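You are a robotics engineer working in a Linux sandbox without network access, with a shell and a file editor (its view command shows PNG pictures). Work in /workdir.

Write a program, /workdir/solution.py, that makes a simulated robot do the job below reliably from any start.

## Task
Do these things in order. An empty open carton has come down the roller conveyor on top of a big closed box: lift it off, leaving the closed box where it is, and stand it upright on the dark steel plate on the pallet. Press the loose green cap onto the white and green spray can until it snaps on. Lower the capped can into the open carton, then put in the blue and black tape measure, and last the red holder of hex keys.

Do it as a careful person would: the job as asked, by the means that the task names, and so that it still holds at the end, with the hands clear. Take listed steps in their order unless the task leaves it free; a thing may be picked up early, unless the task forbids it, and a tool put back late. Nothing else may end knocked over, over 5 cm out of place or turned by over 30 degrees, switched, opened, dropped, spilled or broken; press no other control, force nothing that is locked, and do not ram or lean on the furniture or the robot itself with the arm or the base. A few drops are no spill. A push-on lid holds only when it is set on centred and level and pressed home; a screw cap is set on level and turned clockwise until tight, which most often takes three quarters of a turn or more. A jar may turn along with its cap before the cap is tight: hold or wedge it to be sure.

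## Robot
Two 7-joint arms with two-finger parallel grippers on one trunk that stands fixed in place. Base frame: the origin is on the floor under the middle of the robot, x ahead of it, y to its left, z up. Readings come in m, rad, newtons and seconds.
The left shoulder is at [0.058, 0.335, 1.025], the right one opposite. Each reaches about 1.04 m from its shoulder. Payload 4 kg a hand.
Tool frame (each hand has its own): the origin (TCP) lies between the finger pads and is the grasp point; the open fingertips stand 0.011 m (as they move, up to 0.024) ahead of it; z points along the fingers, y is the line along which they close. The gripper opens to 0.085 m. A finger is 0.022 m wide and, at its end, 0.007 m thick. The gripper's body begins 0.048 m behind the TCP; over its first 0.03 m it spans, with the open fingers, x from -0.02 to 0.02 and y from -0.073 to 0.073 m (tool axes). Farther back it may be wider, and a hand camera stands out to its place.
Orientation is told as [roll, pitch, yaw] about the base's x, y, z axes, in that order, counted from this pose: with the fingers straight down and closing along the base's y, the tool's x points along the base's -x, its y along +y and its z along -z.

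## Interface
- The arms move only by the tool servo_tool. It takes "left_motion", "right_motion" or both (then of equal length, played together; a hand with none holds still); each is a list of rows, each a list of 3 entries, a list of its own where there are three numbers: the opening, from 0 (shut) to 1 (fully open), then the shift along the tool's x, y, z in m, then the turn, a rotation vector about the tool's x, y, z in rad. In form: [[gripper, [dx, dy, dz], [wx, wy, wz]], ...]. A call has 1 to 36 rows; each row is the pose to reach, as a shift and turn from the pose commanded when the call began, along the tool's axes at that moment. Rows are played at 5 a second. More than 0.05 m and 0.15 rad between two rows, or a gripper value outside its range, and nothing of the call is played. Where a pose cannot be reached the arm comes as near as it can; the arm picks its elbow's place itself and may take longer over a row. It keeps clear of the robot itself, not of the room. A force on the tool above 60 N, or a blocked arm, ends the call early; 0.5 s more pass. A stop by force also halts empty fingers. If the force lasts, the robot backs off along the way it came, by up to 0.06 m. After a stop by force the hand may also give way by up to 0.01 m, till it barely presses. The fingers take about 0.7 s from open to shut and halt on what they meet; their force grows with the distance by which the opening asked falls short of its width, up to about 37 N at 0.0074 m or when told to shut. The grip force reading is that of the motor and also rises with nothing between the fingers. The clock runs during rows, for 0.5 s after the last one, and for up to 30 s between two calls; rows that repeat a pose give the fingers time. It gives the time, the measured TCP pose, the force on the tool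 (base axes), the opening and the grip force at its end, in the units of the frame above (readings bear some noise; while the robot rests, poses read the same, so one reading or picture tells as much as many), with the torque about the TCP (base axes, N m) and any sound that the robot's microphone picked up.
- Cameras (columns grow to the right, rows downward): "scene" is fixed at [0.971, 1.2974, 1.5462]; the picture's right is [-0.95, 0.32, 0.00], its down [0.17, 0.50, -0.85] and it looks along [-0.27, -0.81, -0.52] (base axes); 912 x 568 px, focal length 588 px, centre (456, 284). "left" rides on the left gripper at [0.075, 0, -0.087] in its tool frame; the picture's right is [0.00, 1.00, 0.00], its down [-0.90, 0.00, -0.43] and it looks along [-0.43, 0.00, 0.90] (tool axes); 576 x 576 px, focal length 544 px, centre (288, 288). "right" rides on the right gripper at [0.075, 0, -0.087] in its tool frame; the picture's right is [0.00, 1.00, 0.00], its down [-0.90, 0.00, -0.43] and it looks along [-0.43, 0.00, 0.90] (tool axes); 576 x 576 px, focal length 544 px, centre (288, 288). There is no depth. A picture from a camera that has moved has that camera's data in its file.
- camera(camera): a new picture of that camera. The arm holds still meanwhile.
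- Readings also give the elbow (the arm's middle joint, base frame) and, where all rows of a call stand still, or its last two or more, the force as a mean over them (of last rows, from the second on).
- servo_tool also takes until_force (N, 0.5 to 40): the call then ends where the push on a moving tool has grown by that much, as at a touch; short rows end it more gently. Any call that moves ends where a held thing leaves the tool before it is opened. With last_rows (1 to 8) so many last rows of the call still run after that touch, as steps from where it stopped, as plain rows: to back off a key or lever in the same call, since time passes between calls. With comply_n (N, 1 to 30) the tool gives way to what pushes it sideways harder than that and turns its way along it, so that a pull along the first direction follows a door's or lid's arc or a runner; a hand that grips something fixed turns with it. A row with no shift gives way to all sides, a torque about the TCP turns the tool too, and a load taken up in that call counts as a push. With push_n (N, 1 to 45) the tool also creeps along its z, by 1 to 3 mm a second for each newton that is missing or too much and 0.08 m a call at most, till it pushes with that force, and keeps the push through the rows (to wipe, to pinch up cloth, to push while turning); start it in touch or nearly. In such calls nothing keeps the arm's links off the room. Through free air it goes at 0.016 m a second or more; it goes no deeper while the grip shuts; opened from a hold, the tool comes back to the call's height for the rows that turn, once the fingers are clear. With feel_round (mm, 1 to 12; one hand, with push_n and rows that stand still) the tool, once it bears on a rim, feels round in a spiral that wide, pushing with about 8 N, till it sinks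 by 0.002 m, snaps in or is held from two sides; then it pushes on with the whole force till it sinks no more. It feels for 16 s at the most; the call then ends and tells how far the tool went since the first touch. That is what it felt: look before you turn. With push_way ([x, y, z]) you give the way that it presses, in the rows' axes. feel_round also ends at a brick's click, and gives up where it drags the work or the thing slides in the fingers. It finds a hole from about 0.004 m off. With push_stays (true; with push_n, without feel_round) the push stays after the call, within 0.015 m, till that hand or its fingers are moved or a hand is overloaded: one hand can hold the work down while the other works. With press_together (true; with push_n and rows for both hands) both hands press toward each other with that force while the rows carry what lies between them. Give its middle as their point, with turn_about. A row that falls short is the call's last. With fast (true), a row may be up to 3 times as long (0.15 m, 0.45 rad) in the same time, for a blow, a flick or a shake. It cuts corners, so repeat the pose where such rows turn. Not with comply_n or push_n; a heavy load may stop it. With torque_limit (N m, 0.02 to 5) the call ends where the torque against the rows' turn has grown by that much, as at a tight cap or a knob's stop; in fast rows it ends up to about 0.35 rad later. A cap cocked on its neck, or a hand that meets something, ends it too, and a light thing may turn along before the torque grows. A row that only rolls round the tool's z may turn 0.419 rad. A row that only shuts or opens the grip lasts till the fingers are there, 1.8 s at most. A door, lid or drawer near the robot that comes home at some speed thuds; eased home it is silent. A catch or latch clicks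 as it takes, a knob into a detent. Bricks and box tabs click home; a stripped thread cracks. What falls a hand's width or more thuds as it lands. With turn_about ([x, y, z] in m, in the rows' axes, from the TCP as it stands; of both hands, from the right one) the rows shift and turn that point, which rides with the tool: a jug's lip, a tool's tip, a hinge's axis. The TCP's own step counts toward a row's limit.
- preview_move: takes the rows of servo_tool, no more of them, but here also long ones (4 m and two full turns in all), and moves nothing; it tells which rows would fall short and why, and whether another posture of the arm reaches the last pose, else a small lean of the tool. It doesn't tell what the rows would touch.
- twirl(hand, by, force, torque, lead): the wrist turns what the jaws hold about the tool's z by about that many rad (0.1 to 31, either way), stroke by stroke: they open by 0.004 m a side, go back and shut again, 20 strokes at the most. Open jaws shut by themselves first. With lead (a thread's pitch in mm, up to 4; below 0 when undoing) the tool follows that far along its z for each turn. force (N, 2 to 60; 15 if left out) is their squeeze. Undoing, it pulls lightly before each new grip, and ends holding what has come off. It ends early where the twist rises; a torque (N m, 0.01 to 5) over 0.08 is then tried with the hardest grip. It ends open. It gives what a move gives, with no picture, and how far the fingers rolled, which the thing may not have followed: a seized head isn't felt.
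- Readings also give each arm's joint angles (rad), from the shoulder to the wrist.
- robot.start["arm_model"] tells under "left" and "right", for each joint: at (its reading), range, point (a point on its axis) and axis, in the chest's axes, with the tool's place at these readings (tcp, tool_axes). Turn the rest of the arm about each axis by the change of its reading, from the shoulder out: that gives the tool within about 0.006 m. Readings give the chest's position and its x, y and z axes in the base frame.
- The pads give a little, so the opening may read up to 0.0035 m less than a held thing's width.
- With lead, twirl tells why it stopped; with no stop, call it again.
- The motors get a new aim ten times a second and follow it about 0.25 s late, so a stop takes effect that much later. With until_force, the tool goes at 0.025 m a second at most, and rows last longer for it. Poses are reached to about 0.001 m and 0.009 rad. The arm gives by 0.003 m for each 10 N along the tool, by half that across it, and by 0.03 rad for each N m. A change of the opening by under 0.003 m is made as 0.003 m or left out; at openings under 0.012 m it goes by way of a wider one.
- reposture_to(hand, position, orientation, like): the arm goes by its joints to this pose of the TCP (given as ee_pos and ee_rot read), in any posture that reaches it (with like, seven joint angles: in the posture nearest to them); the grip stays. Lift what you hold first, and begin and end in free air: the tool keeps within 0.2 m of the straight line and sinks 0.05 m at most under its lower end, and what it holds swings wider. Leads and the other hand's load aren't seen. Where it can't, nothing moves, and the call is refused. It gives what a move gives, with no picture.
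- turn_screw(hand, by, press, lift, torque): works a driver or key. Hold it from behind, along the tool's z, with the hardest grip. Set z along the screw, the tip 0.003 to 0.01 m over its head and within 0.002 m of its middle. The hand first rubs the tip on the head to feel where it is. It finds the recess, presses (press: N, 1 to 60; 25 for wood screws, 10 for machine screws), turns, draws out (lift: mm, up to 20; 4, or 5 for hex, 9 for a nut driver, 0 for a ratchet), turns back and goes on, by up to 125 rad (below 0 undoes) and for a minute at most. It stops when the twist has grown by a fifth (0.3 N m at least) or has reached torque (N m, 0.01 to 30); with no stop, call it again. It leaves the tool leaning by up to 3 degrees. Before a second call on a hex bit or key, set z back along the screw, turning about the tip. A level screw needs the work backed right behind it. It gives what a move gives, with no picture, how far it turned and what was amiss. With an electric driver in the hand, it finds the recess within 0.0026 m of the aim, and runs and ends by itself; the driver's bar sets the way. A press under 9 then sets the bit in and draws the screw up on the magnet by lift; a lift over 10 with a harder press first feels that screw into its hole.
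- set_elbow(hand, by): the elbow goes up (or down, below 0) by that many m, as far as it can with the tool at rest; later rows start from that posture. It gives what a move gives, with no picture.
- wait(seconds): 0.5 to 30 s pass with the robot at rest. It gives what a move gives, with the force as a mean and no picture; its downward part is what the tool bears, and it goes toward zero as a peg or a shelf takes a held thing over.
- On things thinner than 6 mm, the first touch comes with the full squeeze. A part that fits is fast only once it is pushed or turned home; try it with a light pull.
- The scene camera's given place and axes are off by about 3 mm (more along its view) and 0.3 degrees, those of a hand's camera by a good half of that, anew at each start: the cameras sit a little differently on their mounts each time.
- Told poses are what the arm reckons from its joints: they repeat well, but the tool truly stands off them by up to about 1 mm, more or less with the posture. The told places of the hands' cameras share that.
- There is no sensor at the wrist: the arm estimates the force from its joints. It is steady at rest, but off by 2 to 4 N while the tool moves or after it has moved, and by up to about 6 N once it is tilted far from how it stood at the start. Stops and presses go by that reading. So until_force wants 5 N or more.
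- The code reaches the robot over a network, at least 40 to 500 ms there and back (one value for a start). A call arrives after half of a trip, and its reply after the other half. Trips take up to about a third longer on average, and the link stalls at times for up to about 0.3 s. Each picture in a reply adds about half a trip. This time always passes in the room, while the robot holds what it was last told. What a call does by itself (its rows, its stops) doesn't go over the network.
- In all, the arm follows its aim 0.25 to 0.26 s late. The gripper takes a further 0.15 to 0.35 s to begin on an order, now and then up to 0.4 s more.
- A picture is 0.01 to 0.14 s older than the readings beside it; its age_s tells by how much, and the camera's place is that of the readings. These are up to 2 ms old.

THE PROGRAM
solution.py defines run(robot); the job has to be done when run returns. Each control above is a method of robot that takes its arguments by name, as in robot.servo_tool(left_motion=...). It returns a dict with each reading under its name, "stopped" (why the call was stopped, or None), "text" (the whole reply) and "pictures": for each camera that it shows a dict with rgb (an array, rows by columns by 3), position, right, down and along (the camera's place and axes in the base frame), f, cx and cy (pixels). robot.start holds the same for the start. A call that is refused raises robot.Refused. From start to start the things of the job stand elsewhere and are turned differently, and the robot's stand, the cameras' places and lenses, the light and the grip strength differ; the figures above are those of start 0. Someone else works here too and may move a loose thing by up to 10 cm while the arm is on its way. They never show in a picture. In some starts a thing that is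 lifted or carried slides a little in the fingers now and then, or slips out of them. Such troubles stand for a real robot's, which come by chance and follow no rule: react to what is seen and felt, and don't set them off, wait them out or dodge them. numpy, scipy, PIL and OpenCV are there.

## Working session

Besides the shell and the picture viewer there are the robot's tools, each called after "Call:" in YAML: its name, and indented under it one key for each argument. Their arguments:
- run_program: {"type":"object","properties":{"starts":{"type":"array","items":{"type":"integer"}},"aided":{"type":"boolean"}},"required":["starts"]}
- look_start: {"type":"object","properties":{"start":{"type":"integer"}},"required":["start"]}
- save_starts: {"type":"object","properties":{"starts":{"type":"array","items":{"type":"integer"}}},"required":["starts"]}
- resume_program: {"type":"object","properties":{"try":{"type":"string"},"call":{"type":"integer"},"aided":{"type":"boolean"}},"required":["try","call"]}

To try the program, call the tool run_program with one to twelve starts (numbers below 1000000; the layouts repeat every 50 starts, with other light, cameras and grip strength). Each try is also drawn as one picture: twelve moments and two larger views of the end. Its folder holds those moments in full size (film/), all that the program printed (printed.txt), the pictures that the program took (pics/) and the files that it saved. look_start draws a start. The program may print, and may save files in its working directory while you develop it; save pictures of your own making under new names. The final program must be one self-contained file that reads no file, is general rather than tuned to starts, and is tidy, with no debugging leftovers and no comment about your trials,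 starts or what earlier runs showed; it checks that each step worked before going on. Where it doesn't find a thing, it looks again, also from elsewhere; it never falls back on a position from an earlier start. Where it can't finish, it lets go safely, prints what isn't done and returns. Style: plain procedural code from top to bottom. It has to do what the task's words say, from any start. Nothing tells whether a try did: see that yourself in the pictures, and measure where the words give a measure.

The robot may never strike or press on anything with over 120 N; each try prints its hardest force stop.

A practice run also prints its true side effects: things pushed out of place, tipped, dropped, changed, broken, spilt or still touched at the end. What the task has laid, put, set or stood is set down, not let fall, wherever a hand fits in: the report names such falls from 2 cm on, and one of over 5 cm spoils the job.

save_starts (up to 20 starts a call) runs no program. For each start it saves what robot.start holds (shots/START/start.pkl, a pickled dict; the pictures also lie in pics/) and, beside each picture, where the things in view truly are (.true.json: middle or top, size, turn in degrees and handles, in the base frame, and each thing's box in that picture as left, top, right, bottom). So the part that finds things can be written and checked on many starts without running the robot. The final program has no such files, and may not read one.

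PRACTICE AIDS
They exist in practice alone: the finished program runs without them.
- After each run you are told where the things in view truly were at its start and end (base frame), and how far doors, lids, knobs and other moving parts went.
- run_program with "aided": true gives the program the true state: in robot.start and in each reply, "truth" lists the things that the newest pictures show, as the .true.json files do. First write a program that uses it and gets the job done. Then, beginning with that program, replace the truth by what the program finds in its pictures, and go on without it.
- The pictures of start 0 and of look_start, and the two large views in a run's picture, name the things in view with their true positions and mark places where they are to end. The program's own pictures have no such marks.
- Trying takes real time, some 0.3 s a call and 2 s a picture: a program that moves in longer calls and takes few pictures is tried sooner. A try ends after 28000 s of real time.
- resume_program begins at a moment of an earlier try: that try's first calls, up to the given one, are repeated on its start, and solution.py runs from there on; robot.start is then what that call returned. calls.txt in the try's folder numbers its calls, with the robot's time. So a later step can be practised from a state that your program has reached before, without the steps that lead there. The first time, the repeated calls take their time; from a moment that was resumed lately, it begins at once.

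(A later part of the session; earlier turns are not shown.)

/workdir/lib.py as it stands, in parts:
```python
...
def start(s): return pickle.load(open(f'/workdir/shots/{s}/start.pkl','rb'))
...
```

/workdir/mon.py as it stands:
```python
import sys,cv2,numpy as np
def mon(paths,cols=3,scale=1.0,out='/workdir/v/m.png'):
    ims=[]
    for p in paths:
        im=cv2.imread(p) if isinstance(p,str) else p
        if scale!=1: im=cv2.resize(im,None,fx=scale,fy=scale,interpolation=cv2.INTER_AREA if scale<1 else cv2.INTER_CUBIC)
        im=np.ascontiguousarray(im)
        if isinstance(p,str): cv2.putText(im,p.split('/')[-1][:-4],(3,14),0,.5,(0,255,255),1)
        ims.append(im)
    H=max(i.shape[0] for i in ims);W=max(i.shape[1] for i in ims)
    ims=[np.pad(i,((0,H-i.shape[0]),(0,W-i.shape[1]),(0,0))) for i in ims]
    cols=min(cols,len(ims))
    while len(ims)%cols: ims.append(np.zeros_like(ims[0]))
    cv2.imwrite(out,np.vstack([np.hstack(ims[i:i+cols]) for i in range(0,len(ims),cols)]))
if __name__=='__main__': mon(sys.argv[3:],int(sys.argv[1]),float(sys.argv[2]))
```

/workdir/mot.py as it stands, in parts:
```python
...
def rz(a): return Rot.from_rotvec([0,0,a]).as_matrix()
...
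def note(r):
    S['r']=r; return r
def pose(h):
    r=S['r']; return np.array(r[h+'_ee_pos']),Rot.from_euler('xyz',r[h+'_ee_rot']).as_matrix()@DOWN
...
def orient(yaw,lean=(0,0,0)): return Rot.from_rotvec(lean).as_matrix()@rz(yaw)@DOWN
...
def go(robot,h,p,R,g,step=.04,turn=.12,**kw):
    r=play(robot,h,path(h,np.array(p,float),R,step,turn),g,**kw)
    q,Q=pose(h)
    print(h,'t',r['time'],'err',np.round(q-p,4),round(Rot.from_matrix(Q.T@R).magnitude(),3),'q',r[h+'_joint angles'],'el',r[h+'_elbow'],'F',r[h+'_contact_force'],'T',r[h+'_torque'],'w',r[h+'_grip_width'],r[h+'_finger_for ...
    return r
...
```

```bash
cd /workdir; cat runs/006_start0/printed.txt | head -8 | cut -c1-1500; python3 mon.py 3 1 $(ls runs/006_start0/pics/*right.png | tail -n +2)
```

```text
[{'name': 'open cardboard box', 'centre': [0.922, 0.478, 0.93], 'size': [0.348, 0.267, 0.18], 'yaw': -135.0, 'tilt': 0, 'foot_top_z': [0.84, 1.02]}, {'name': 'steel plate', 'top': [0.63, -0.912, 0.728], 'size': [0.94, 1.12], 'yaw': -135.0}, {'name': 'chain lube can', 'centre': [0.424, -0.376, 0.809], 'size': [0.066, 0.066, 0.162], 'yaw': 140.0, 'tilt': 0, 'foot_top_z': [0.728, 0.889]}, {'name': 'tape measure', 'centre': [0.712, -0.416, 0.761], 'size': [0.072, 0.032, 0.067], 'yaw': -97.0, 'tilt': 1, 'foot_top_z': [0.728, 0.795]}, {'name': 'hex key set', 'centre': [0.508, -0.457, 0.742], 'size': [0.105, 0.036, 0.028], 'yaw': 40.0, 'tilt': 0, 'foot_top_z': [0.728, 0.756]}, {'name': 'cardboard box', 'centre': [0.926, 0.477, 0.695], 'size': [0.42, 0.29, 0.29], 'yaw': -135.0, 'tilt': 0, 'foot_top_z': [0.55, 0.84]}]
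right t 7.1 err [-0.0005 -0.0009  0.0004] 0.002 q [-0.204, -0.337, 0.272, 2.028, -0.243, 0.791, 0.52] el [-0.0761, -0.3082, 1.4231] F [0.5, 1.2, 0.2] T [-0.2, 0.44, -0.25] w 0.0852 0.0 []
right t 7.9 err [-0.0002  0.      0.0001] 0.002 q [-0.206, -0.337, 0.269, 2.03, -0.241, 0.791, 0.515] el [-0.0759, -0.307, 1.4231] F [0.3, 1.2, 0.1] T [-0.2, 0.33, -0.17] w 0.0852 0.1 []
right t 11.0 err [ 0.0003 -0.0007  0.0001] 0.008 q [0.031, 0.188, -0.049, 1.908, -0.113, 0.614, 0.258] el [0.1389, -0.333, 1.438] F [0.0, -1.0, -0.1] T [-0.14, 0.09, -0.15] w 0.0852 0.0 []
right t 13.2 err [ 0.0004  0.0016 -0.0011] 0.004 q [-0.031, 0.456, -0.136, 2.131, -0.187, 0.122, 0.368] el [0.244, -0.341, 1.4029] F [1.9, -0.1, -0.5] T [0.0, 0.37, -0.01] w 0.0852 0.0 []
right t 14.8 err [-0.0006  0.0003  0.0008] 0.002 q [0.026, 0.187, -0.056, 1.915, -0.126, 0.607, 0.274] el [0.1377, -0.3331, 1.4382] F [0.6, -1.4, -0.1] T [-0.04, 0.16, -0.27] w 0.0852 0.1 []
right t 18.2 err [0.0155 0.0032 0.0007] 0.166 q [-1.272, 0.333, -1.391, 2.525, -0.145, -0.414, 0.517] el [0.0879, -0.459, 1.4239] F [0.9, -1.3, 0.0] T [0.0, 0.58, 0.02] w 0.0852 0.1 []
right t 19.1 err [0.0161 0.0037 0.1839] 0.166 q [-1.253, 0.365, -1.398, 2.529, -0.225, -0.433, 0.602] el [0.0949, -0.47, 1.4199] F [1.5, -0.5, 1.4] T [-0.23, 0.57, 0.08] w 0.0852 0.0 []
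```

View /workdir/v/m.png

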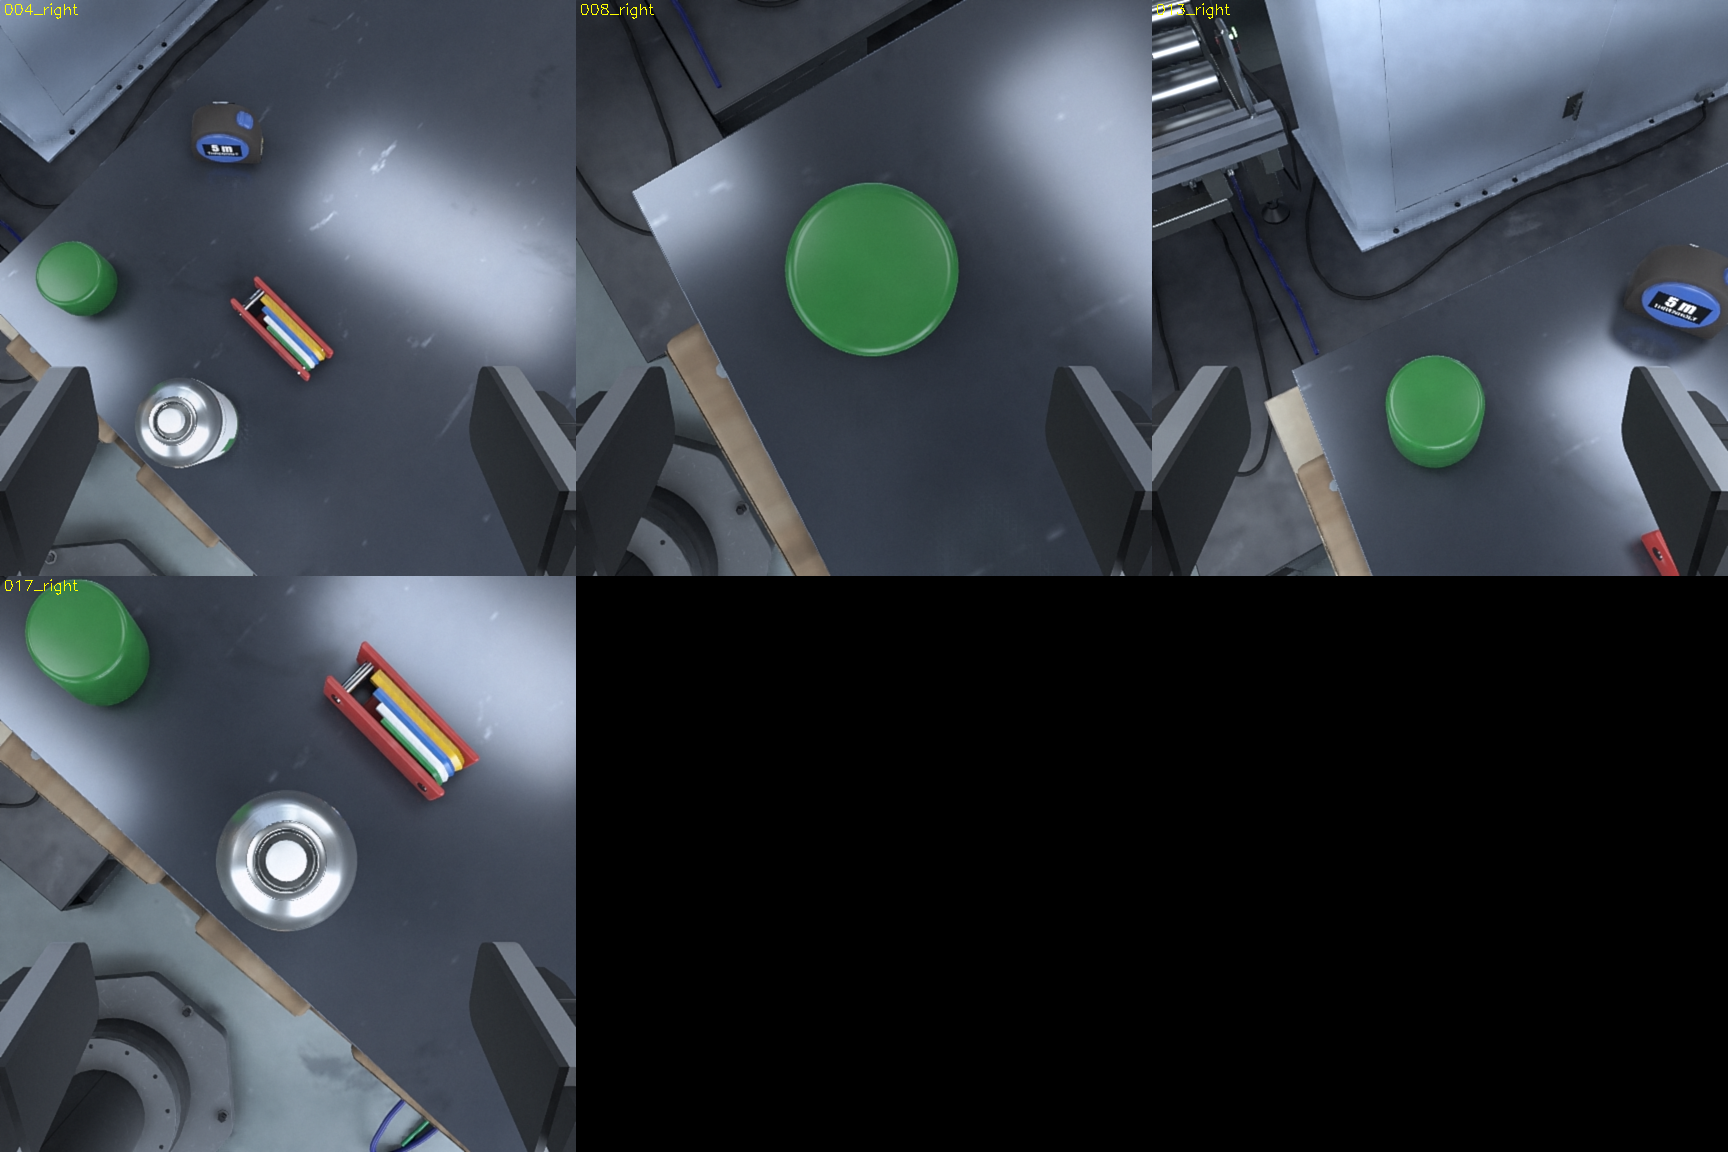

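```bash
cd /workdir
cat > exp2.py <<'E'
def hd(heading,tilt=0):
    return orient(heading+np.pi,tilt*np.array([np.sin(heading),-np.cos(heading),0]))
def grip(robot,h,g,n=1):
    r=note(robot.servo_tool(**{h+'_motion':[[g,[0,0,0],[0,0,0]]]*n}))
    print('grip',h,r['time'],r[h+'_grip_width'],r[h+'_finger_force'],r[h+'_contact_force'],r[h+'_torque'],r['stopped'])
def tr(robot,cam):
    r=robot.camera(camera=cam)
    print([(t['name'][:6],t.get('centre'),t['yaw'],t.get('tilt')) for t in r['truth'] if t['name'][:4] in('open','lid','chai')])
def run(robot):
    import time
    note(robot.start)
    T={t['name']:t for t in robot.start['truth']}
    c=np.array(T['open cardboard box']['centre']); a=np.radians(T['open cardboard box']['yaw']+90); Rr=rz(a); o=np.array([*c[:2],0])-Rr@[-.3065,.63,0]
    B=lambda *p:Rr@np.array(p)+o
    up=np.array([0,0,1.])
    r=robot.preview_move(left_motion=[[1,[0,0,.1],[0,0,0]],[1,[-.6,0,.1],[0,0,0]]]); print({k:v for k,v in r.items() if k!='truth'})
    R=hd(a,np.radians(30)); g=B(-.3065,.63-.152-.004,1.02-.022)
    go(robot,'left',g-.12*R[:,2],R,1); tr(robot,'left')
    go(robot,'left',g,R,.7,step=.02,until_force=10)
    grip(robot,'left',0); grip(robot,'left',0,3); tr(robot,'left')
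    go(robot,'left',g+.04*up+Rr@[.01,0,0],R,0,step=.01); grip(robot,'left',0,3); tr(robot,'scene')
    go(robot,'left',g+.09*up+Rr@[.02,-.25,0],R,0,step=.03); tr(robot,'scene')
    Rr2=hd(0); gr=np.array([.42+.156,-.114-.004,1.09-.005])
    go(robot,'right',[.45,-.4,1.2],hd(0,.3),1)
    go(robot,'left',[.42,0,1.09],hd(-np.pi/2,np.radians(30)),0,step=.03,turn=.08); tr(robot,'scene')
    go(robot,'right',gr+[-.04,0,.1],hd(0,.2),1); tr(robot,'right')
    go(robot,'right',gr+[0,0,.06],Rr2,.8)
    go(robot,'right',gr,Rr2,.8,step=.02,until_force=10)
    grip(robot,'right',0); grip(robot,'right',0,3); tr(robot,'right')
    grip(robot,'left',.7); grip(robot,'right',0,3); tr(robot,'right')
    p,R=pose('left'); go(robot,'left',p-.1*R[:,2],R,.7)
    go(robot,'left',[.4,.45,1.25],hd(0,.3),1)
    R=hd(a-np.pi/2); g=B(.17-.118,-.72,.728+.18-.027)
    go(robot,'right',[g[0],g[1],1.085],R,0,step=.03,turn=.08); tr(robot,'right')
    go(robot,'right',g+.03*up,R,0,step=.03); grip(robot,'right',0,3)
    go(robot,'right',g-.01*up,R,0,step=.005,until_force=6); grip(robot,'right',0,3); tr(robot,'right')
    grip(robot,'right',.6); p,R=pose('right'); go(robot,'right',p+.15*up,R,.6); tr(robot,'right')
    cap=np.array([.573,-.262,.751]); can=np.array(T['chain lube can']['centre']); R=hd(0)
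    go(robot,'right',[cap[0],cap[1],1.03],R,1)
    go(robot,'right',cap+.12*up,R,1); tr(robot,'right')
    go(robot,'right',cap+.002*up,R,1,step=.02); tr(robot,'right')
    grip(robot,'right',0); grip(robot,'right',0,3)
    go(robot,'right',[cap[0],cap[1],.98],R,0); tr(robot,'right')
    go(robot,'right',[can[0]-.04,can[1],.98],R,0); tr(robot,'right')
    go(robot,'right',[can[0],can[1],.93],R,0); tr(robot,'right')
    for z in np.arange(.90,.86,-.003):
        r=go(robot,'right',[can[0],can[1],z],R,0,step=.01); print(r['text'].split('chest axes')[0].split('\n')[0:1],[l for l in r['text'].split('\n') if not l.startswith(('left','right','chest','time'))])
        if r['right_contact_force'][2]>38 or r['stopped']: break
    tr(robot,'right')
    go(robot,'right',[can[0],can[1],.92],R,0,step=.01); grip(robot,'right',0,3); tr(robot,'right'); tr(robot,'scene')
E
cat mot.py exp2.py > solution.py
```

```text
(no output)
```

Call:
run_program:
  starts: [0]
  aided: true

```text
start 0: the program ran to its end; ended at 107 s after 67 calls; force stops 0; side effects: lube/cap is still touched; picture: runs/007_start0/film.png
truly, at the start (base frame, m): open cardboard box middle [0.922, 0.478, 0.93], turned -135.0 degrees; steel plate top [0.63, -0.912, 0.728], turned -135.0 degrees; chain lube can middle [0.424, -0.376, 0.809], turned 140.0 degrees; tape measure middle [0.712, -0.416, 0.761], turned -97.0 degrees; hex key set middle [0.508, -0.457, 0.742], turned 40.0 degrees; cardboard box middle [0.926, 0.477, 0.695], turned -135.0 degrees
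truly, at the end (base frame, m): open cardboard box middle [0.306, -0.818, 0.818], turned 45.0 degrees; steel plate top [0.63, -0.912, 0.728], turned -135.0 degrees; chain lube can middle [0.422, -0.376, 0.809], turned 140.0 degrees; tape measure middle [0.712, -0.416, 0.761], turned -97.0 degrees; hex key set middle [0.508, -0.457, 0.742], turned 40.0 degrees; cardboard box middle [0.926, 0.477, 0.695], turned -135.0 degrees; lid middle [0.419, -0.376, 0.908], turned -135.0 degrees
ht t 96.5 err [ 0.0002 -0.0002  0.0001] 0.011 q [-0.017, 0.339, 0.15, 2.014, -0.077, 0.784, 0.211] el [0.2, -0.3381, 1.4209] F [0.3, -0.1, 1.0] T [0.12, 0.02, 0.07] w 0.066 36.1 []
['time: 96.5'] []
right t 97.4 err [0.0003 0.0001 0.0006] 0.007 q [-0.01, 0.349, 0.15, 2.007, -0.07, 0.791, 0.208] el [0.205, -0.3371, 1.4199] F [0.3, -0.1, 0.1] T [0.18, 0.1, 0.03] w 0.066 36.6 []
['time: 97.4'] []
right t 98.2 err [ 0.0001  0.0002 -0.0003] 0.003 q [-0.01, 0.356, 0.152, 2.014, -0.072, 0.777, 0.202] el [0.2068, -0.3371, 1.4192] F [1.3, -0.2, 0.2] T [0.13, 0.19, 0.01] w 0.066 37.3 []
['time: 98.2'] []
right t 99.1 err [0.     0.0001 0.001 ] 0.003 q [-0.012, 0.36, 0.15, 2.016, -0.073, 0.771, 0.204] el [0.2089, -0.337, 1.418] F [0.7, 0.4, 2.0] T [0.13, 0.21, 0.07] w 0.066 36.6 []
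['time: 99.1'] []
right t 99.9 err [0.0001 0.     0.0036] 0.007 q [-0.021, 0.36, 0.147, 2.019, -0.082, 0.766, 0.216] el [0.209, -0.3389, 1.418] F [0.0, -0.5, 11.3] T [0.06, 0.25, -0.04] w 0.066 36.6 []
['time: 99.9'] []
right t 100.7 err [ 0.0005 -0.0001  0.0054] 0.003 q [-0.016, 0.363, 0.148, 2.019, -0.077, 0.763, 0.209] el [0.21, -0.3379, 1.4179] F [-1.9, 1.0, 21.4] T [0.1, 0.18, 0.03] w 0.066 37.0 []
['time: 100.7'] ['heard: snap']
right t 101.6 err [ 0.0013 -0.0001  0.0004] 0.005 q [-0.023, 0.379, 0.143, 2.028, -0.084, 0.738, 0.218] el [0.217, -0.339, 1.4152] F [-0.3, 0.9, 24.3] T [0.15, 0.1, 0.07] w 0.066 36.8 []
['time: 101.6'] []
right t 102.5 err [0.0013 0.     0.0034] 0.004 q [-0.021, 0.38, 0.145, 2.028, -0.084, 0.737, 0.216] el [0.217, -0.339, 1.4152] F [-1.6, 0.3, 32.2] T [0.17, 0.15, -0.21] w 0.066 36.4 []
['time: 102.5'] []
right t 103.3 err [0.0012 0.     0.0062] 0.01 q [-0.023, 0.377, 0.143, 2.035, -0.084, 0.726, 0.218] el [0.215, -0.3387, 1.4158] F [-1.7, 0.9, 43.9] T [0.19, 0.16, -0.13] w 0.066 36.0 []
['time: 103.3'] []
[('open c', [0.306, -0.818, 0.818], 45.0, 0), ('chain ', [0.425, -0.376, 0.809], 140.0, 0), ('lid', [0.425, -0.376, 0.881], -135.0, 0)]
right t 105.1 err [-0.0043 -0.0001 -0.0198] 0.021 q [-0.009, 0.332, 0.152, 1.986, -0.061, 0.848, 0.197] el [0.1979, -0.3368, 1.422] F [1.7, 0.7, 0.7] T [-0.12, 0.23, 0.1] w 0.066 36.7 []
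grip right 106.4 0.066 36.8 [1.7, 0.7, 0.8] [-0.12, 0.24, 0.11] None
[('open c', [0.306, -0.818, 0.818], 45.0, 0), ('chain ', [0.422, -0.376, 0.809], 140.0, 0), ('lid', [0.419, -0.376, 0.908], -135.0, 1)]
[('open c', [0.306, -0.818, 0.818], 45.0, 0), ('chain ', [0.422, -0.376, 0.809], 140.0, 0), ('lid', [0.419, -0.376, 0.908], -135.0, 1)]
```

```bash
cd /workdir; cat $(ls -d runs/* | tail -1)/printed.txt | cut -c1-900
```

```text
{'stopped': None, 'text': 'left hand would fall short: row 2 (row 2: joint 6 at its end (1 is at the shoulder); short by 0.437 m and 0.0 rad; no clear posture reaches the last pose from here)', 'left hand would fall short': 'row 2 (row 2: joint 6 at its end (1 is at the shoulder); short by 0.437 m and 0.0 rad; no clear posture reaches the last pose from here)', 'pictures': {}}
left t 7.8 err [0.     0.0002 0.0007] 0.002 q [-0.405, 0.913, -0.489, 0.431, -0.035, 1.532, 0.934] el [0.362, 0.4661, 1.2849] F [-0.7, 1.7, -2.3] T [-0.04, -0.21, -0.26] w 0.0852 0.0 []
[('open c', [0.922, 0.478, 0.93], -135.0, 0), ('chain ', [0.424, -0.376, 0.809], 140.0, 0)]
left t 13.5 err [-0.0003 -0.0009 -0.0016] 0.002 q [-0.358, 1.004, -0.517, 0.604, 0.021, 1.262, 0.916] el [0.3891, 0.4601, 1.254] F [-0.9, 2.0, -1.3] T [-0.28, -0.07, -0.27] w 0.0592 0.2 []
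grip left 15.3 0.0168 36.6 [-0.5, 2.5, -1.8] [-0.46, -0.06, -0.21] None
grip left 16.6 0.0168 37.0 [0.5, 3.1, -1.0] [-0.51, 0.19, -0.34] None
[('open c', [0.923, 0.478, 0.93], -135.0, 0), ('chain ', [0.424, -0.376, 0.809], 140.0, 0)]
left t 19.2 err [0.0002 0.0002 0.0019] 0.007 q [-0.291, 1.044, -0.499, 0.354, 0.028, 1.454, 0.894] el [0.4049, 0.4397, 1.2389] F [-0.8, 2.0, -4.5] T [-0.43, 0.24, -0.19] w 0.0168 36.8 []
grip left 21.2 0.0168 36.8 [-1.0, 1.9, -4.2] [-0.37, 0.07, -0.05] None
[('open c', [0.932, 0.47, 0.972], -136.0, 0), ('chain ', [0.424, -0.376, 0.809], 140.0, 0)]
left t 23.9 err [ 0.0003 -0.0006 -0.0015] 0.006 q [-0.239, 0.478, -0.552, 1.309, -0.033, 0.967, 0.593] el [0.243, 0.3809, 1.4] F [-1.4, 1.8, -3.5] T [-0.37, 0.03, -0.16] w 0.0168 37.1 []
[('open c', [0.762, 0.287, 1.021], -135.0, 0), ('chain ', [0.424, -0.376, 0.809], 140.0, 0)]
right t 30.2 err [-0.0002 -0.0007  0.0005] 0.003 q [0.068, -0.019, 0.298, 1.428, -0.061, 1.438, 0.229] el [0.0541, -0.336, 1.4461] F [0.5, 0.2, 2.0] T [-0.24, 0.48, 0.11] w 0.0852 0.0 []
left t 33.0 err [ 0.0002 -0.      0.0006] 0.006 q [-0.211, 0.358, -0.922, 1.562, -0.157, 1.042, 0.991] el [0.1981, 0.3671, 1.4209] F [-0.4, 1.3, -3.5] T [-0.11, 0.12, -0.33] w 0.0168 36.3 []
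[('open c', [0.577, -0.001, 1.023], 180.0, 0), ('chain ', [0.424, -0.376, 0.809], 140.0, 0)]
right t 36.2 err [-0.0005 -0.0005 -0.0004] 0.004 q [0.492, 0.389, 0.04, 0.944, 0.072, 1.63, -0.447] el [0.2031, -0.259, 1.414] F [1.8, -1.6, 1.0] T [0.15, 0.56, 0.05] w 0.0852 0.0 []
[('open c', [0.577, -0.001, 1.023], 180.0, 0), ('chain ', [0.424, -0.376, 0.809], 140.0, 0)]
right t 38.8 err [-0.0001  0.001   0.0003] 0.007 q [0.414, 0.661, 0.079, 0.59, -0.049, 1.89, -0.361] el [0.2991, -0.231, 1.3561] F [1.7, -0.9, 1.7] T [0.01, 0.26, -0.07] w 0.0684 0.1 []
right t 41.8 err [ 0.     -0.0004 -0.0004] 0.003 q [0.419, 0.618, 0.075, 0.867, -0.042, 1.656, -0.365] el [0.2851, -0.2352, 1.3671] F [2.1, 0.2, 0.3] T [-0.01, 0.39, 0.17] w 0.0684 0.0 []
grip right 43.5 0.0139 37.3 [2.6, -2.3, 0.4] [0.08, 0.37, 0.05] None
grip right 44.7 0.0139 37.0 [2.6, -2.4, 0.4] [0.01, 0.3, 0.11] None
[('open c', [0.577, 0.001, 1.022], 180.0, 0), ('chain ', [0.424, -0.376, 0.809], 140.0, 0), ('lid', [0.573, -0.262, 0.751], -135.0, 0)]
grip left 47.6 0.06 0.1 [-1.4, 1.7, -2.7] [-0.4, -0.31, -0.07] None
grip right 48.9 0.0139 36.7 [-0.1, -0.2, 1.8] [-0.11, -0.05, 0.03] None
[('open c', [0.577, 0.002, 1.021], 180.0, 1), ('chain ', [0.424, -0.376, 0.809], 140.0, 0), ('lid', [0.573, -0.262, 0.751], -135.0, 0)]
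left t 50.3 err [-0.0012  0.0002 -0.0007] 0.004 q [-0.368, 0.262, -0.942, 1.379, -0.239, 1.335, 1.059] el [0.1538, 0.3751, 1.433] F [-0.7, 0.5, -1.4] T [-0.05, -0.02, -0.12] w 0.06 0.1 []
left t 54.0 err [ 0.0029  0.     -0.0009] 0.01 q [-0.876, -0.031, -0.396, 1.276, -0.152, 1.635, 0.449] el [0.0448, 0.3219, 1.4449] F [-1.0, 1.1, -2.5] T [0.02, -0.46, -0.05] w 0.0852 0.0 []
right t 62.6 err [ 0.0004  0.0009 -0.0027] 0.017 q [-0.616, 0.356, 0.843, 1.408, -0.258, 1.51, -0.909] el [0.179, -0.4229, 1.418] F [1.0, 0.6, 0.5] T [0.12, 0.46, -0.02] w 0.0139 36.7 []
[('open c', [0.306, -0.814, 1.018], 45.0, 1)]
right t 64.7 err [ 0.0007 -0.0017  0.0004] 0.006 q [-0.66, 0.513, 0.778, 1.787, -0.424, 1.011, -0.749] el [0.2221, -0.465, 1.3889] F [1.0, 0.2, 0.2] T [0.32, 0.38, 0.16] w 0.0139 36.8 []
grip right 65.9 0.0139 37.1 [1.1, 0.4, 0.2] [0.29, 0.38, 0.17] None
STOP stopped in row 9 (right hand): the force on the tool changed by as much as was asked; the commanded pose now lies on the row's line, as far along as the tool got
right t 68.5 err [-0.0002 -0.001   0.0091] 0.007 q [-0.681, 0.562, 0.75, 1.831, -0.468, 0.93, -0.721] el [0.2329, -0.4792, 1.379] F [0.1, -1.4, 1.7] T [0.41, -0.03, 0.08] w 0.0139 36.5 []
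grip right 70.4 0.0139 36.9 [0.7, 0.5, 3.2] [0.16, 0.01, 0.21] None
[('open c', [0.306, -0.818, 0.818], 45.0, 0)]
grip right 72.1 0.0512 0.0 [0.7, -0.2, 1.4] [-0.03, 0.05, 0.09] None
right t 73.5 err [-0.0013  0.0008 -0.0004] 0.002 q [-0.597, 0.374, 0.852, 1.567, -0.286, 1.325, -0.878] el [0.187, -0.425, 1.4149] F [1.8, -0.6, 0.7] T [0.15, 0.29, 0.07] w 0.0512 0.1 []
[('open c', [0.306, -0.818, 0.818], 45.0, 0), ('chain ', [0.424, -0.376, 0.809], 140.0, 0)]
right t 79.0 err [-0.0002  0.      0.0021] 0.007 q [0.194, 0.508, 0.112, 1.227, -0.054, 1.403, -0.087] el [0.2621, -0.2961, 1.3921] F [-0.5, -1.0, 0.1] T [-0.01, -0.17, -0.18] w 0.0852 0.1 []
right t 80.6 err [-0.0003  0.      0.0011] 0.003 q [0.185, 0.658, 0.093, 1.508, -0.07, 0.981, -0.075] el [0.314, -0.288, 1.357] F [1.1, 2.6, 3.3] T [-0.33, 0.08, -0.06] w 0.0852 0.1 []
[('open c', [0.306, -0.818, 0.818], 45.0, 0), ('chain ', [0.424, -0.376, 0.809], 140.0, 0), ('lid', [0.573, -0.262, 0.751], -135.0, 0)]
right t 82.7 err [-0.0002 -0.0001 -0.001 ] 0.003 q [0.185, 0.85, 0.094, 1.595, -0.11, 0.705, -0.04] el [0.372, -0.2771, 1.3018] F [1.4, -0.8, 1.0] T [0.0, 0.21, 0.06] w 0.0852 0.1 []
[('open c', [0.306, -0.818, 0.818], 45.0, 0), ('lid', [0.573, -0.262, 0.751], -135.0, 0)]
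grip right 85.2 0.0583 34.3 [0.2, -0.3, 5.1] [-0.11, 0.25, -0.03] None
grip right 86.4 0.0583 34.3 [0.3, -0.3, 4.9] [-0.12, 0.13, -0.05] None
right t 88.4 err [-0.0007  0.0002 -0.0004] 0.003 q [0.199, 0.543, 0.119, 1.339, -0.066, 1.265, -0.079] el [0.2751, -0.292, 1.3851] F [0.4, -1.5, 0.6] T [0.28, 0.17, 0.02] w 0.0583 34.0 []
[('open c', [0.306, -0.818, 0.818], 45.0, 0), ('chain ', [0.424, -0.376, 0.809], 140.0, 0), ('lid', [0.572, -0.261, 0.977], -135.0, 0)]
right t 90.6 err [ 0.0006 -0.0006 -0.0019] 0.009 q [0.003, 0.122, 0.168, 1.965, -0.023, 1.051, 0.178] el [0.112, -0.3352, 1.4419] F [3.4, -1.0, 0.4] T [0.01, 0.65, -0.08] w 0.0583 34.5 []
[('open c', [0.306, -0.818, 0.818], 45.0, 0), ('chain ', [0.424, -0.376, 0.809], 140.0, 0), ('lid', [0.385, -0.376, 0.976], -135.0, 0)]
right t 91.9 err [ 0.0004 -0.0005  0.0006] 0.005 q [-0.002, 0.281, 0.161, 1.937, -0.054, 0.932, 0.188] el [0.178, -0.336, 1.429] F [1.2, 0.5, 1.6] T [0.0, 0.08, 0.12] w 0.0583 34.1 []
[('open c', [0.306, -0.818, 0.818], 45.0, 0), ('chain ', [0.424, -0.376, 0.809], 140.0, 0), ('lid', [0.424, -0.376, 0.927], -135.0, 0)]
right t 94.0 err [-0.0006  0.      0.0003] 0.003 q [-0.007, 0.326, 0.155, 1.993, -0.065, 0.827, 0.195] el [0.196, -0.3359, 1.4231] F [1.2, 0.0, 1.0] T [-0.05, 0.04, 0.16] w 0.066 36.6 []
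['time: 94.0'] []
right t 94.9 err [ 0.0002  0.0004 -0.0009] 0.003 q [-0.007, 0.335, 0.154, 1.997, -0.066, 0.815, 0.197] el [0.199, -0.3361, 1.422] F [0.8, -0.6, 0.8] T [0.16, 0.03, 0.22] w 0.066 37.1 []
['time: 94.9'] []
right t 95.7 err [0.0001 0.0002 0.0003] 0.003 q [-0.007, 0.339, 0.154, 2.0, -0.068, 0.808, 0.197] el [0.201, -0.3372, 1.421] F [0.9, -0.2, 1.2] T [0.16, 0.15, 0.17] w 0.066 36.5 []
['time: 95.7'] []
right t 96.5 err [ 0.0002 -0.0002  0.0001] 0.011 q [-0.017, 0.339, 0.15, 2.014, -0.077, 0.784, 0.211] el [0.2, -0.3381, 1.4209] F [0.3, -0.1, 1.0] T [0.12, 0.02, 0.07] w 0.066 36.1 []
['time: 96.5'] []
right t 97.4 err [0.0003 0.0001 0.0006] 0.007 q [-0.01, 0.349, 0.15, 2.007, -0.07, 0.791, 0.208] el [0.205, -0.3371, 1.4199] F [0.3, -0.1, 0.1] T [0.18, 0.1, 0.03] w 0.066 36.6 []
['time: 97.4'] []
right t 98.2 err [ 0.0001  0.0002 -0.0003] 0.003 q [-0.01, 0.356, 0.152, 2.014, -0.072, 0.777, 0.202] el [0.2068, -0.3371, 1.4192] F [1.3, -0.2, 0.2] T [0.13, 0.19, 0.01] w 0.066 37.3 []
['time: 98.2'] []
right t 99.1 err [0.     0.0001 0.001 ] 0.003 q [-0.012, 0.36, 0.15, 2.016, -0.073, 0.771, 0.204] el [0.2089, -0.337, 1.418] F [0.7, 0.4, 2.0] T [0.13, 0.21, 0.07] w 0.066 36.6 []
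['time: 99.1'] []
right t 99.9 err [0.0001 0.     0.0036] 0.007 q [-0.021, 0.36, 0.147, 2.019, -0.082, 0.766, 0.216] el [0.209, -0.3389, 1.418] F [0.0, -0.5, 11.3] T [0.06, 0.25, -0.04] w 0.066 36.6 []
['time: 99.9'] []
right t 100.7 err [ 0.0005 -0.0001  0.0054] 0.003 q [-0.016, 0.363, 0.148, 2.019, -0.077, 0.763, 0.209] el [0.21, -0.3379, 1.4179] F [-1.9, 1.0, 21.4] T [0.1, 0.18, 0.03] w 0.066 37.0 []
['time: 100.7'] ['heard: snap']
right t 101.6 err [ 0.0013 -0.0001  0.0004] 0.005 q [-0.023, 0.379, 0.143, 2.028, -0.084, 0.738, 0.218] el [0.217, -0.339, 1.4152] F [-0.3, 0.9, 24.3] T [0.15, 0.1, 0.07] w 0.066 36.8 []
['time: 101.6'] []
right t 102.5 err [0.0013 0.     0.0034] 0.004 q [-0.021, 0.38, 0.145, 2.028, -0.084, 0.737, 0.216] el [0.217, -0.339, 1.4152] F [-1.6, 0.3, 32.2] T [0.17, 0.15, -0.21] w 0.066 36.4 []
['time: 102.5'] []
right t 103.3 err [0.0012 0.     0.0062] 0.01 q [-0.023, 0.377, 0.143, 2.035, -0.084, 0.726, 0.218] el [0.215, -0.3387, 1.4158] F [-1.7, 0.9, 43.9] T [0.19, 0.16, -0.13] w 0.066 36.0 []
['time: 103.3'] []
[('open c', [0.306, -0.818, 0.818], 45.0, 0), ('chain ', [0.425, -0.376, 0.809], 140.0, 0), ('lid', [0.425, -0.376, 0.881], -135.0, 0)]
right t 105.1 err [-0.0043 -0.0001 -0.0198] 0.021 q [-0.009, 0.332, 0.152, 1.986, -0.061, 0.848, 0.197] el [0.1979, -0.3368, 1.422] F [1.7, 0.7, 0.7] T [-0.12, 0.23, 0.1] w 0.066 36.7 []
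grip right 106.4 0.066 36.8 [1.7, 0.7, 0.8] [-0.12, 0.24, 0.11] None
[('open c', [0.306, -0.818, 0.818], 45.0, 0), ('chain ', [0.422, -0.376, 0.809], 140.0, 0), ('lid', [0.419, -0.376, 0.908], -135.0, 1)]
[('open c', [0.306, -0.818, 0.818], 45.0, 0), ('chain ', [0.422, -0.376, 0.809], 140.0, 0), ('lid', [0.419, -0.376, 0.908], -135.0, 1)]
```

```bash
cd /workdir; ls runs/007_start0/pics/*.png | tr '\n' ' '; python3 mon.py 3 1 $(ls runs/007_start0/pics/*right.png | tail -n 6)
```

```text
runs/007_start0/pics/000_left.png runs/007_start0/pics/000_right.png runs/007_start0/pics/000_scene.png runs/007_start0/pics/004_left.png runs/007_start0/pics/009_left.png runs/007_start0/pics/013_scene.png runs/007_start0/pics/015_scene.png runs/007_start0/pics/019_scene.png runs/007_start0/pics/021_right.png runs/007_start0/pics/028_right.png runs/007_start0/pics/031_right.png runs/007_start0/pics/037_right.png runs/007_start0/pics/043_right.png runs/007_start0/pics/047_right.png runs/007_start0/pics/051_right.png runs/007_start0/pics/053_right.png runs/007_start0/pics/058_right.png runs/007_start0/pics/061_right.png runs/007_start0/pics/063_right.png runs/007_start0/pics/078_right.png runs/007_start0/pics/081_right.png runs/007_start0/pics/082_scene.png 
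```

View /workdir/v/m.png

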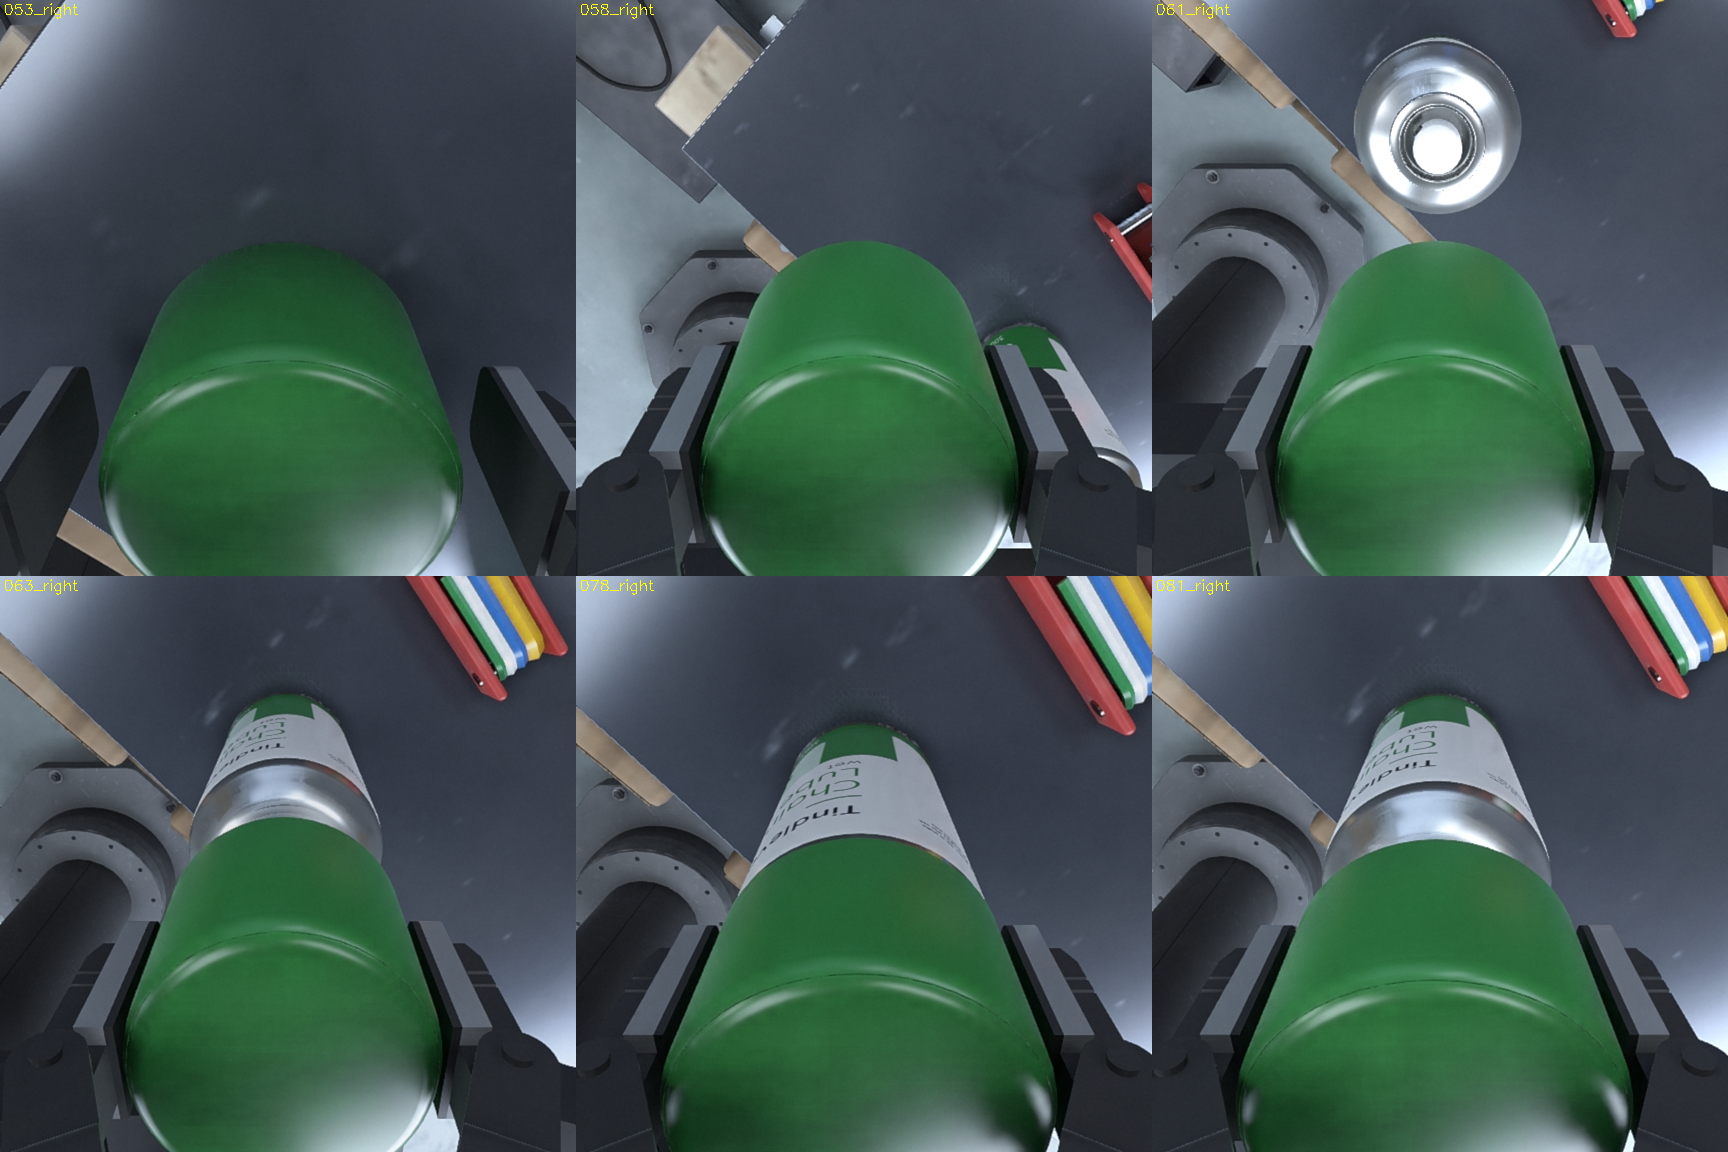

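View /workdir/runs/007_start0/film.png

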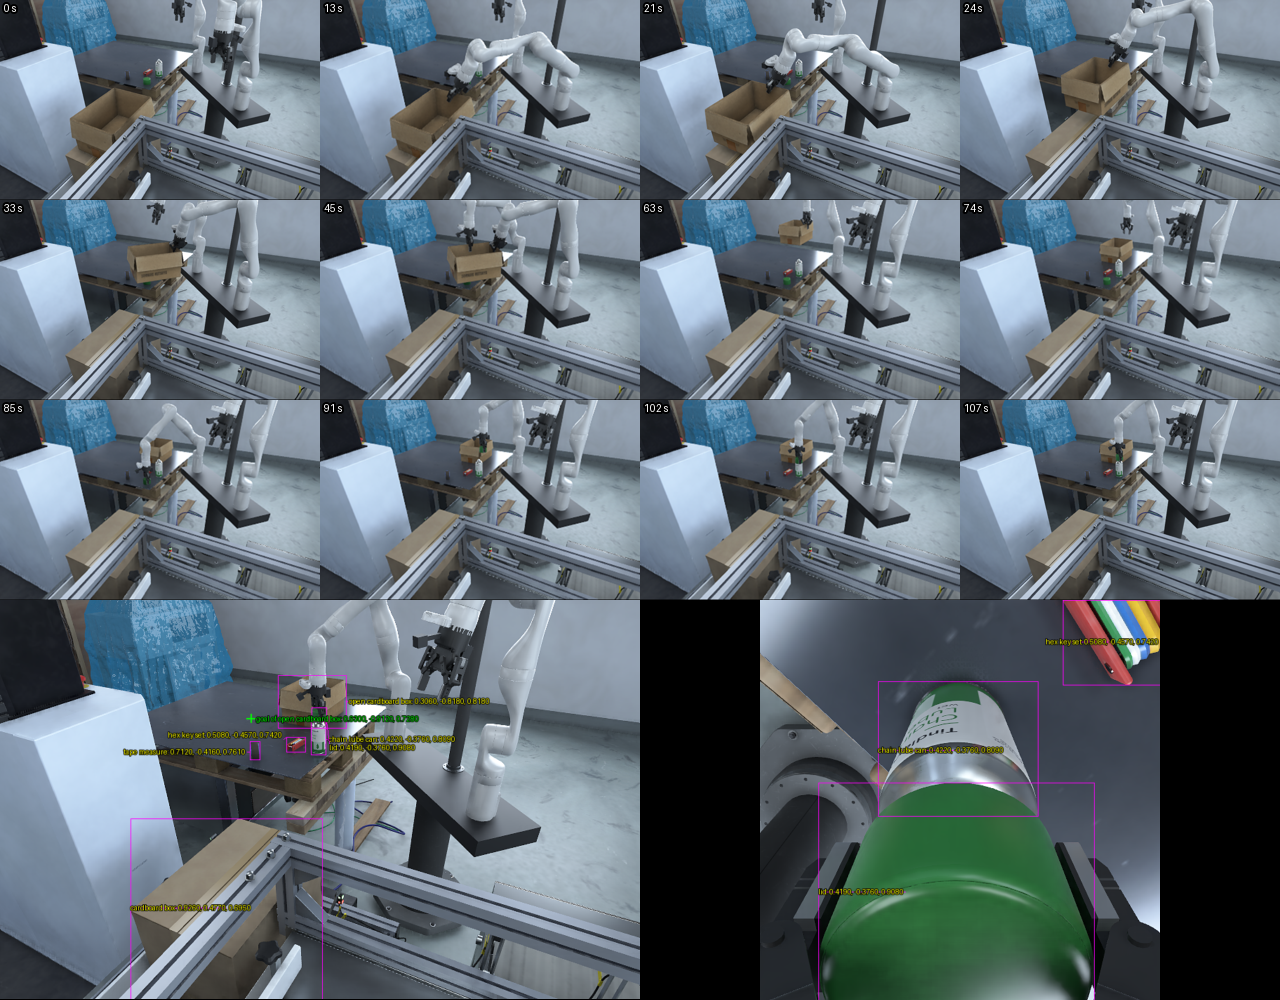

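```bash
cd /workdir; sed -n 46,67p runs/007_start0/calls.txt | tr '\n' ';'; cat > exp3.py <<'E'
def rel(robot,dz,g,n=1,hold=2,**kw):
    rows=[[g,[0,0,-dz*(i+1)/n],[0,0,0]] for i in range(n)]; rows+=[rows[-1]]*hold
    r=note(robot.servo_tool(right_motion=rows,**kw))
    print(dz,g,r['time'],r['right_ee_pos'],r['right_grip_width'],r['right_finger_force'],r['right_contact_force'],r['stopped'],r.get('heard'))
    return r
def tr(robot,cam='right'):
    r=robot.camera(camera=cam)
    print('   ',[(t['name'][:6],t.get('centre'),t.get('tilt')) for t in r['truth'] if t['name'][:4] in('lid','chai')])
def run(robot):
    note(robot.start)
    rel(robot,-.04,0,5)
    r=rel(robot,-.02,0,10,0,until_force=6); tr(robot)
    for i in range(8):
        r=rel(robot,-.0012,0)
        if r.get('heard'): break
    print(r['text'],r.keys())
    tr(robot)
    for i in range(8): rel(robot,.002,0)
    rel(robot,.01,0,5)
    tr(robot)
    rel(robot,-.04,0,10,0,until_force=18); tr(robot)
    rel(robot,.003,0)
    rel(robot,0,1,1,4); tr(robot)
    rel(robot,0,.74,1,4); tr(robot)
    for i in range(5): rel(robot,.002,.74)
    rel(robot,.02,.74,5)
    tr(robot)
E
cat mot.py exp3.py > solution.py
```

```text
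46 88.5 s camera;47 90.6 s servo_tool;48 90.7 s camera;49 91.9 s servo_tool;50 92.0 s camera;51 94.0 s servo_tool;52 94.9 s servo_tool;53 95.7 s servo_tool;54 96.5 s servo_tool;55 97.4 s servo_tool;56 98.2 s servo_tool;57 99.1 s servo_tool;58 99.9 s servo_tool;59 100.7 s servo_tool;60 101.6 s servo_tool;61 102.5 s servo_tool;62 103.3 s servo_tool;63 103.4 s camera;64 105.1 s servo_tool;65 106.4 s servo_tool;66 106.5 s camera;67 106.7 s camera;
```

Call:
resume_program:
  try: "runs/007_start0"
  call: 50
  aided: true

```text
start 0: the program ran to its end; ended at 132 s after 33 calls; force stops 0; side effects: lube/cap is still touched; picture: runs/008_start0/film.png
truly, at the start (base frame, m): open cardboard box middle [0.922, 0.478, 0.93], turned -135.0 degrees; steel plate top [0.63, -0.912, 0.728], turned -135.0 degrees; chain lube can middle [0.424, -0.376, 0.809], turned 140.0 degrees; tape measure middle [0.712, -0.416, 0.761], turned -97.0 degrees; hex key set middle [0.508, -0.457, 0.742], turned 40.0 degrees; cardboard box middle [0.926, 0.477, 0.695], turned -135.0 degrees
truly, at the end (base frame, m): open cardboard box middle [0.306, -0.818, 0.818], turned 45.0 degrees; steel plate top [0.63, -0.912, 0.728], turned -135.0 degrees; chain lube can middle [0.424, -0.376, 0.838], turned 140.0 degrees; tape measure middle [0.712, -0.416, 0.761], turned -97.0 degrees; hex key set middle [0.508, -0.457, 0.742], turned 40.0 degrees; cardboard box middle [0.926, 0.477, 0.695], turned -135.0 degrees; lid middle [0.424, -0.376, 0.91], turned -135.0 degrees
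orque', 'left_grip_width', 'left_finger_force', 'left_joint angles', 'left_elbow', 'right_ee_pos', 'right_ee_rot', 'right_contact_force', 'right_mean force', 'right_torque', 'right_grip_width', 'right_finger_force', 'right_joint angles', 'right_elbow', "right joints allow a turn about the tool's z of", 'chest position', 'chest axes', 'heard', 'truth', 'pictures'])
    [('chain ', [0.424, -0.376, 0.809], 0), ('lid', [0.424, -0.376, 0.881], 0)]
0.002 0 104.0 [0.4244, -0.3763, 0.8816] 0.066 36.8 [0.5, -1.2, 7.8] None None
0.002 0 105.3 [0.4243, -0.3763, 0.8816] 0.066 36.3 [2.2, -1.5, 3.5] None None
0.002 0 106.5 [0.4239, -0.3762, 0.8817] 0.066 36.6 [1.7, -1.0, -2.2] None None
0.002 0 107.8 [0.4241, -0.3764, 0.8841] 0.066 37.0 [1.8, -2.0, -3.2] None None
0.002 0 109.0 [0.4239, -0.3762, 0.8859] 0.066 37.1 [1.8, -2.4, -2.7] None None
0.002 0 110.2 [0.424, -0.3763, 0.8881] 0.066 36.8 [1.8, -1.9, -2.8] None None
0.002 0 111.5 [0.4239, -0.3762, 0.8901] 0.066 37.0 [1.8, -2.1, -2.8] None None
0.002 0 112.7 [0.4241, -0.3764, 0.8921] 0.066 37.1 [2.7, -1.8, -2.4] None None
0.01 0 114.8 [0.4242, -0.3766, 0.9026] 0.066 36.6 [1.2, -0.7, -1.7] None None
    [('chain ', [0.424, -0.376, 0.83], 0), ('lid', [0.424, -0.376, 0.902], 0)]
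-0.04 0 117.4 [0.424, -0.3761, 0.8818] 0.066 36.4 [0.4, 0.4, 0.1] stopped in row 9 (right hand): the force on the tool changed by as much as was asked; the commanded pose now lies on the row's line, as far along as the tool got None
    [('chain ', [0.424, -0.376, 0.809], 0), ('lid', [0.424, -0.376, 0.881], 0)]
0.003 0 118.8 [0.4241, -0.3763, 0.8846] 0.066 37.1 [0.0, 0.8, -0.5] None None
0 1 120.9 [0.4241, -0.3763, 0.8845] 0.0852 0.0 [0.8, 1.1, 2.4] None None
    [('chain ', [0.424, -0.376, 0.809], 0), ('lid', [0.424, -0.376, 0.881], 0)]
0 0.74 123.1 [0.4241, -0.3766, 0.8846] 0.066 10.9 [0.8, 0.8, 2.1] None None
    [('chain ', [0.424, -0.376, 0.809], 0), ('lid', [0.424, -0.376, 0.881], 0)]
0.002 0.74 124.6 [0.4243, -0.3767, 0.8856] 0.066 10.4 [1.1, 0.6, -0.9] None None
0.002 0.74 125.8 [0.424, -0.3758, 0.8872] 0.066 10.7 [1.2, 0.9, -0.9] None None
0.002 0.74 127.1 [0.4243, -0.3758, 0.8894] 0.066 10.6 [1.3, 0.1, -1.3] None None
0.002 0.74 128.3 [0.4239, -0.3758, 0.8917] 0.066 10.1 [2.0, -0.3, -1.3] None None
0.002 0.74 129.6 [0.4238, -0.3758, 0.8938] 0.066 10.5 [1.1, -0.8, -1.6] None None
0.02 0.74 131.6 [0.4241, -0.3762, 0.9145] 0.066 10.6 [1.1, -1.2, -2.0] None None
    [('chain ', [0.424, -0.376, 0.838], 0), ('lid', [0.424, -0.376, 0.911], 0)]
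```

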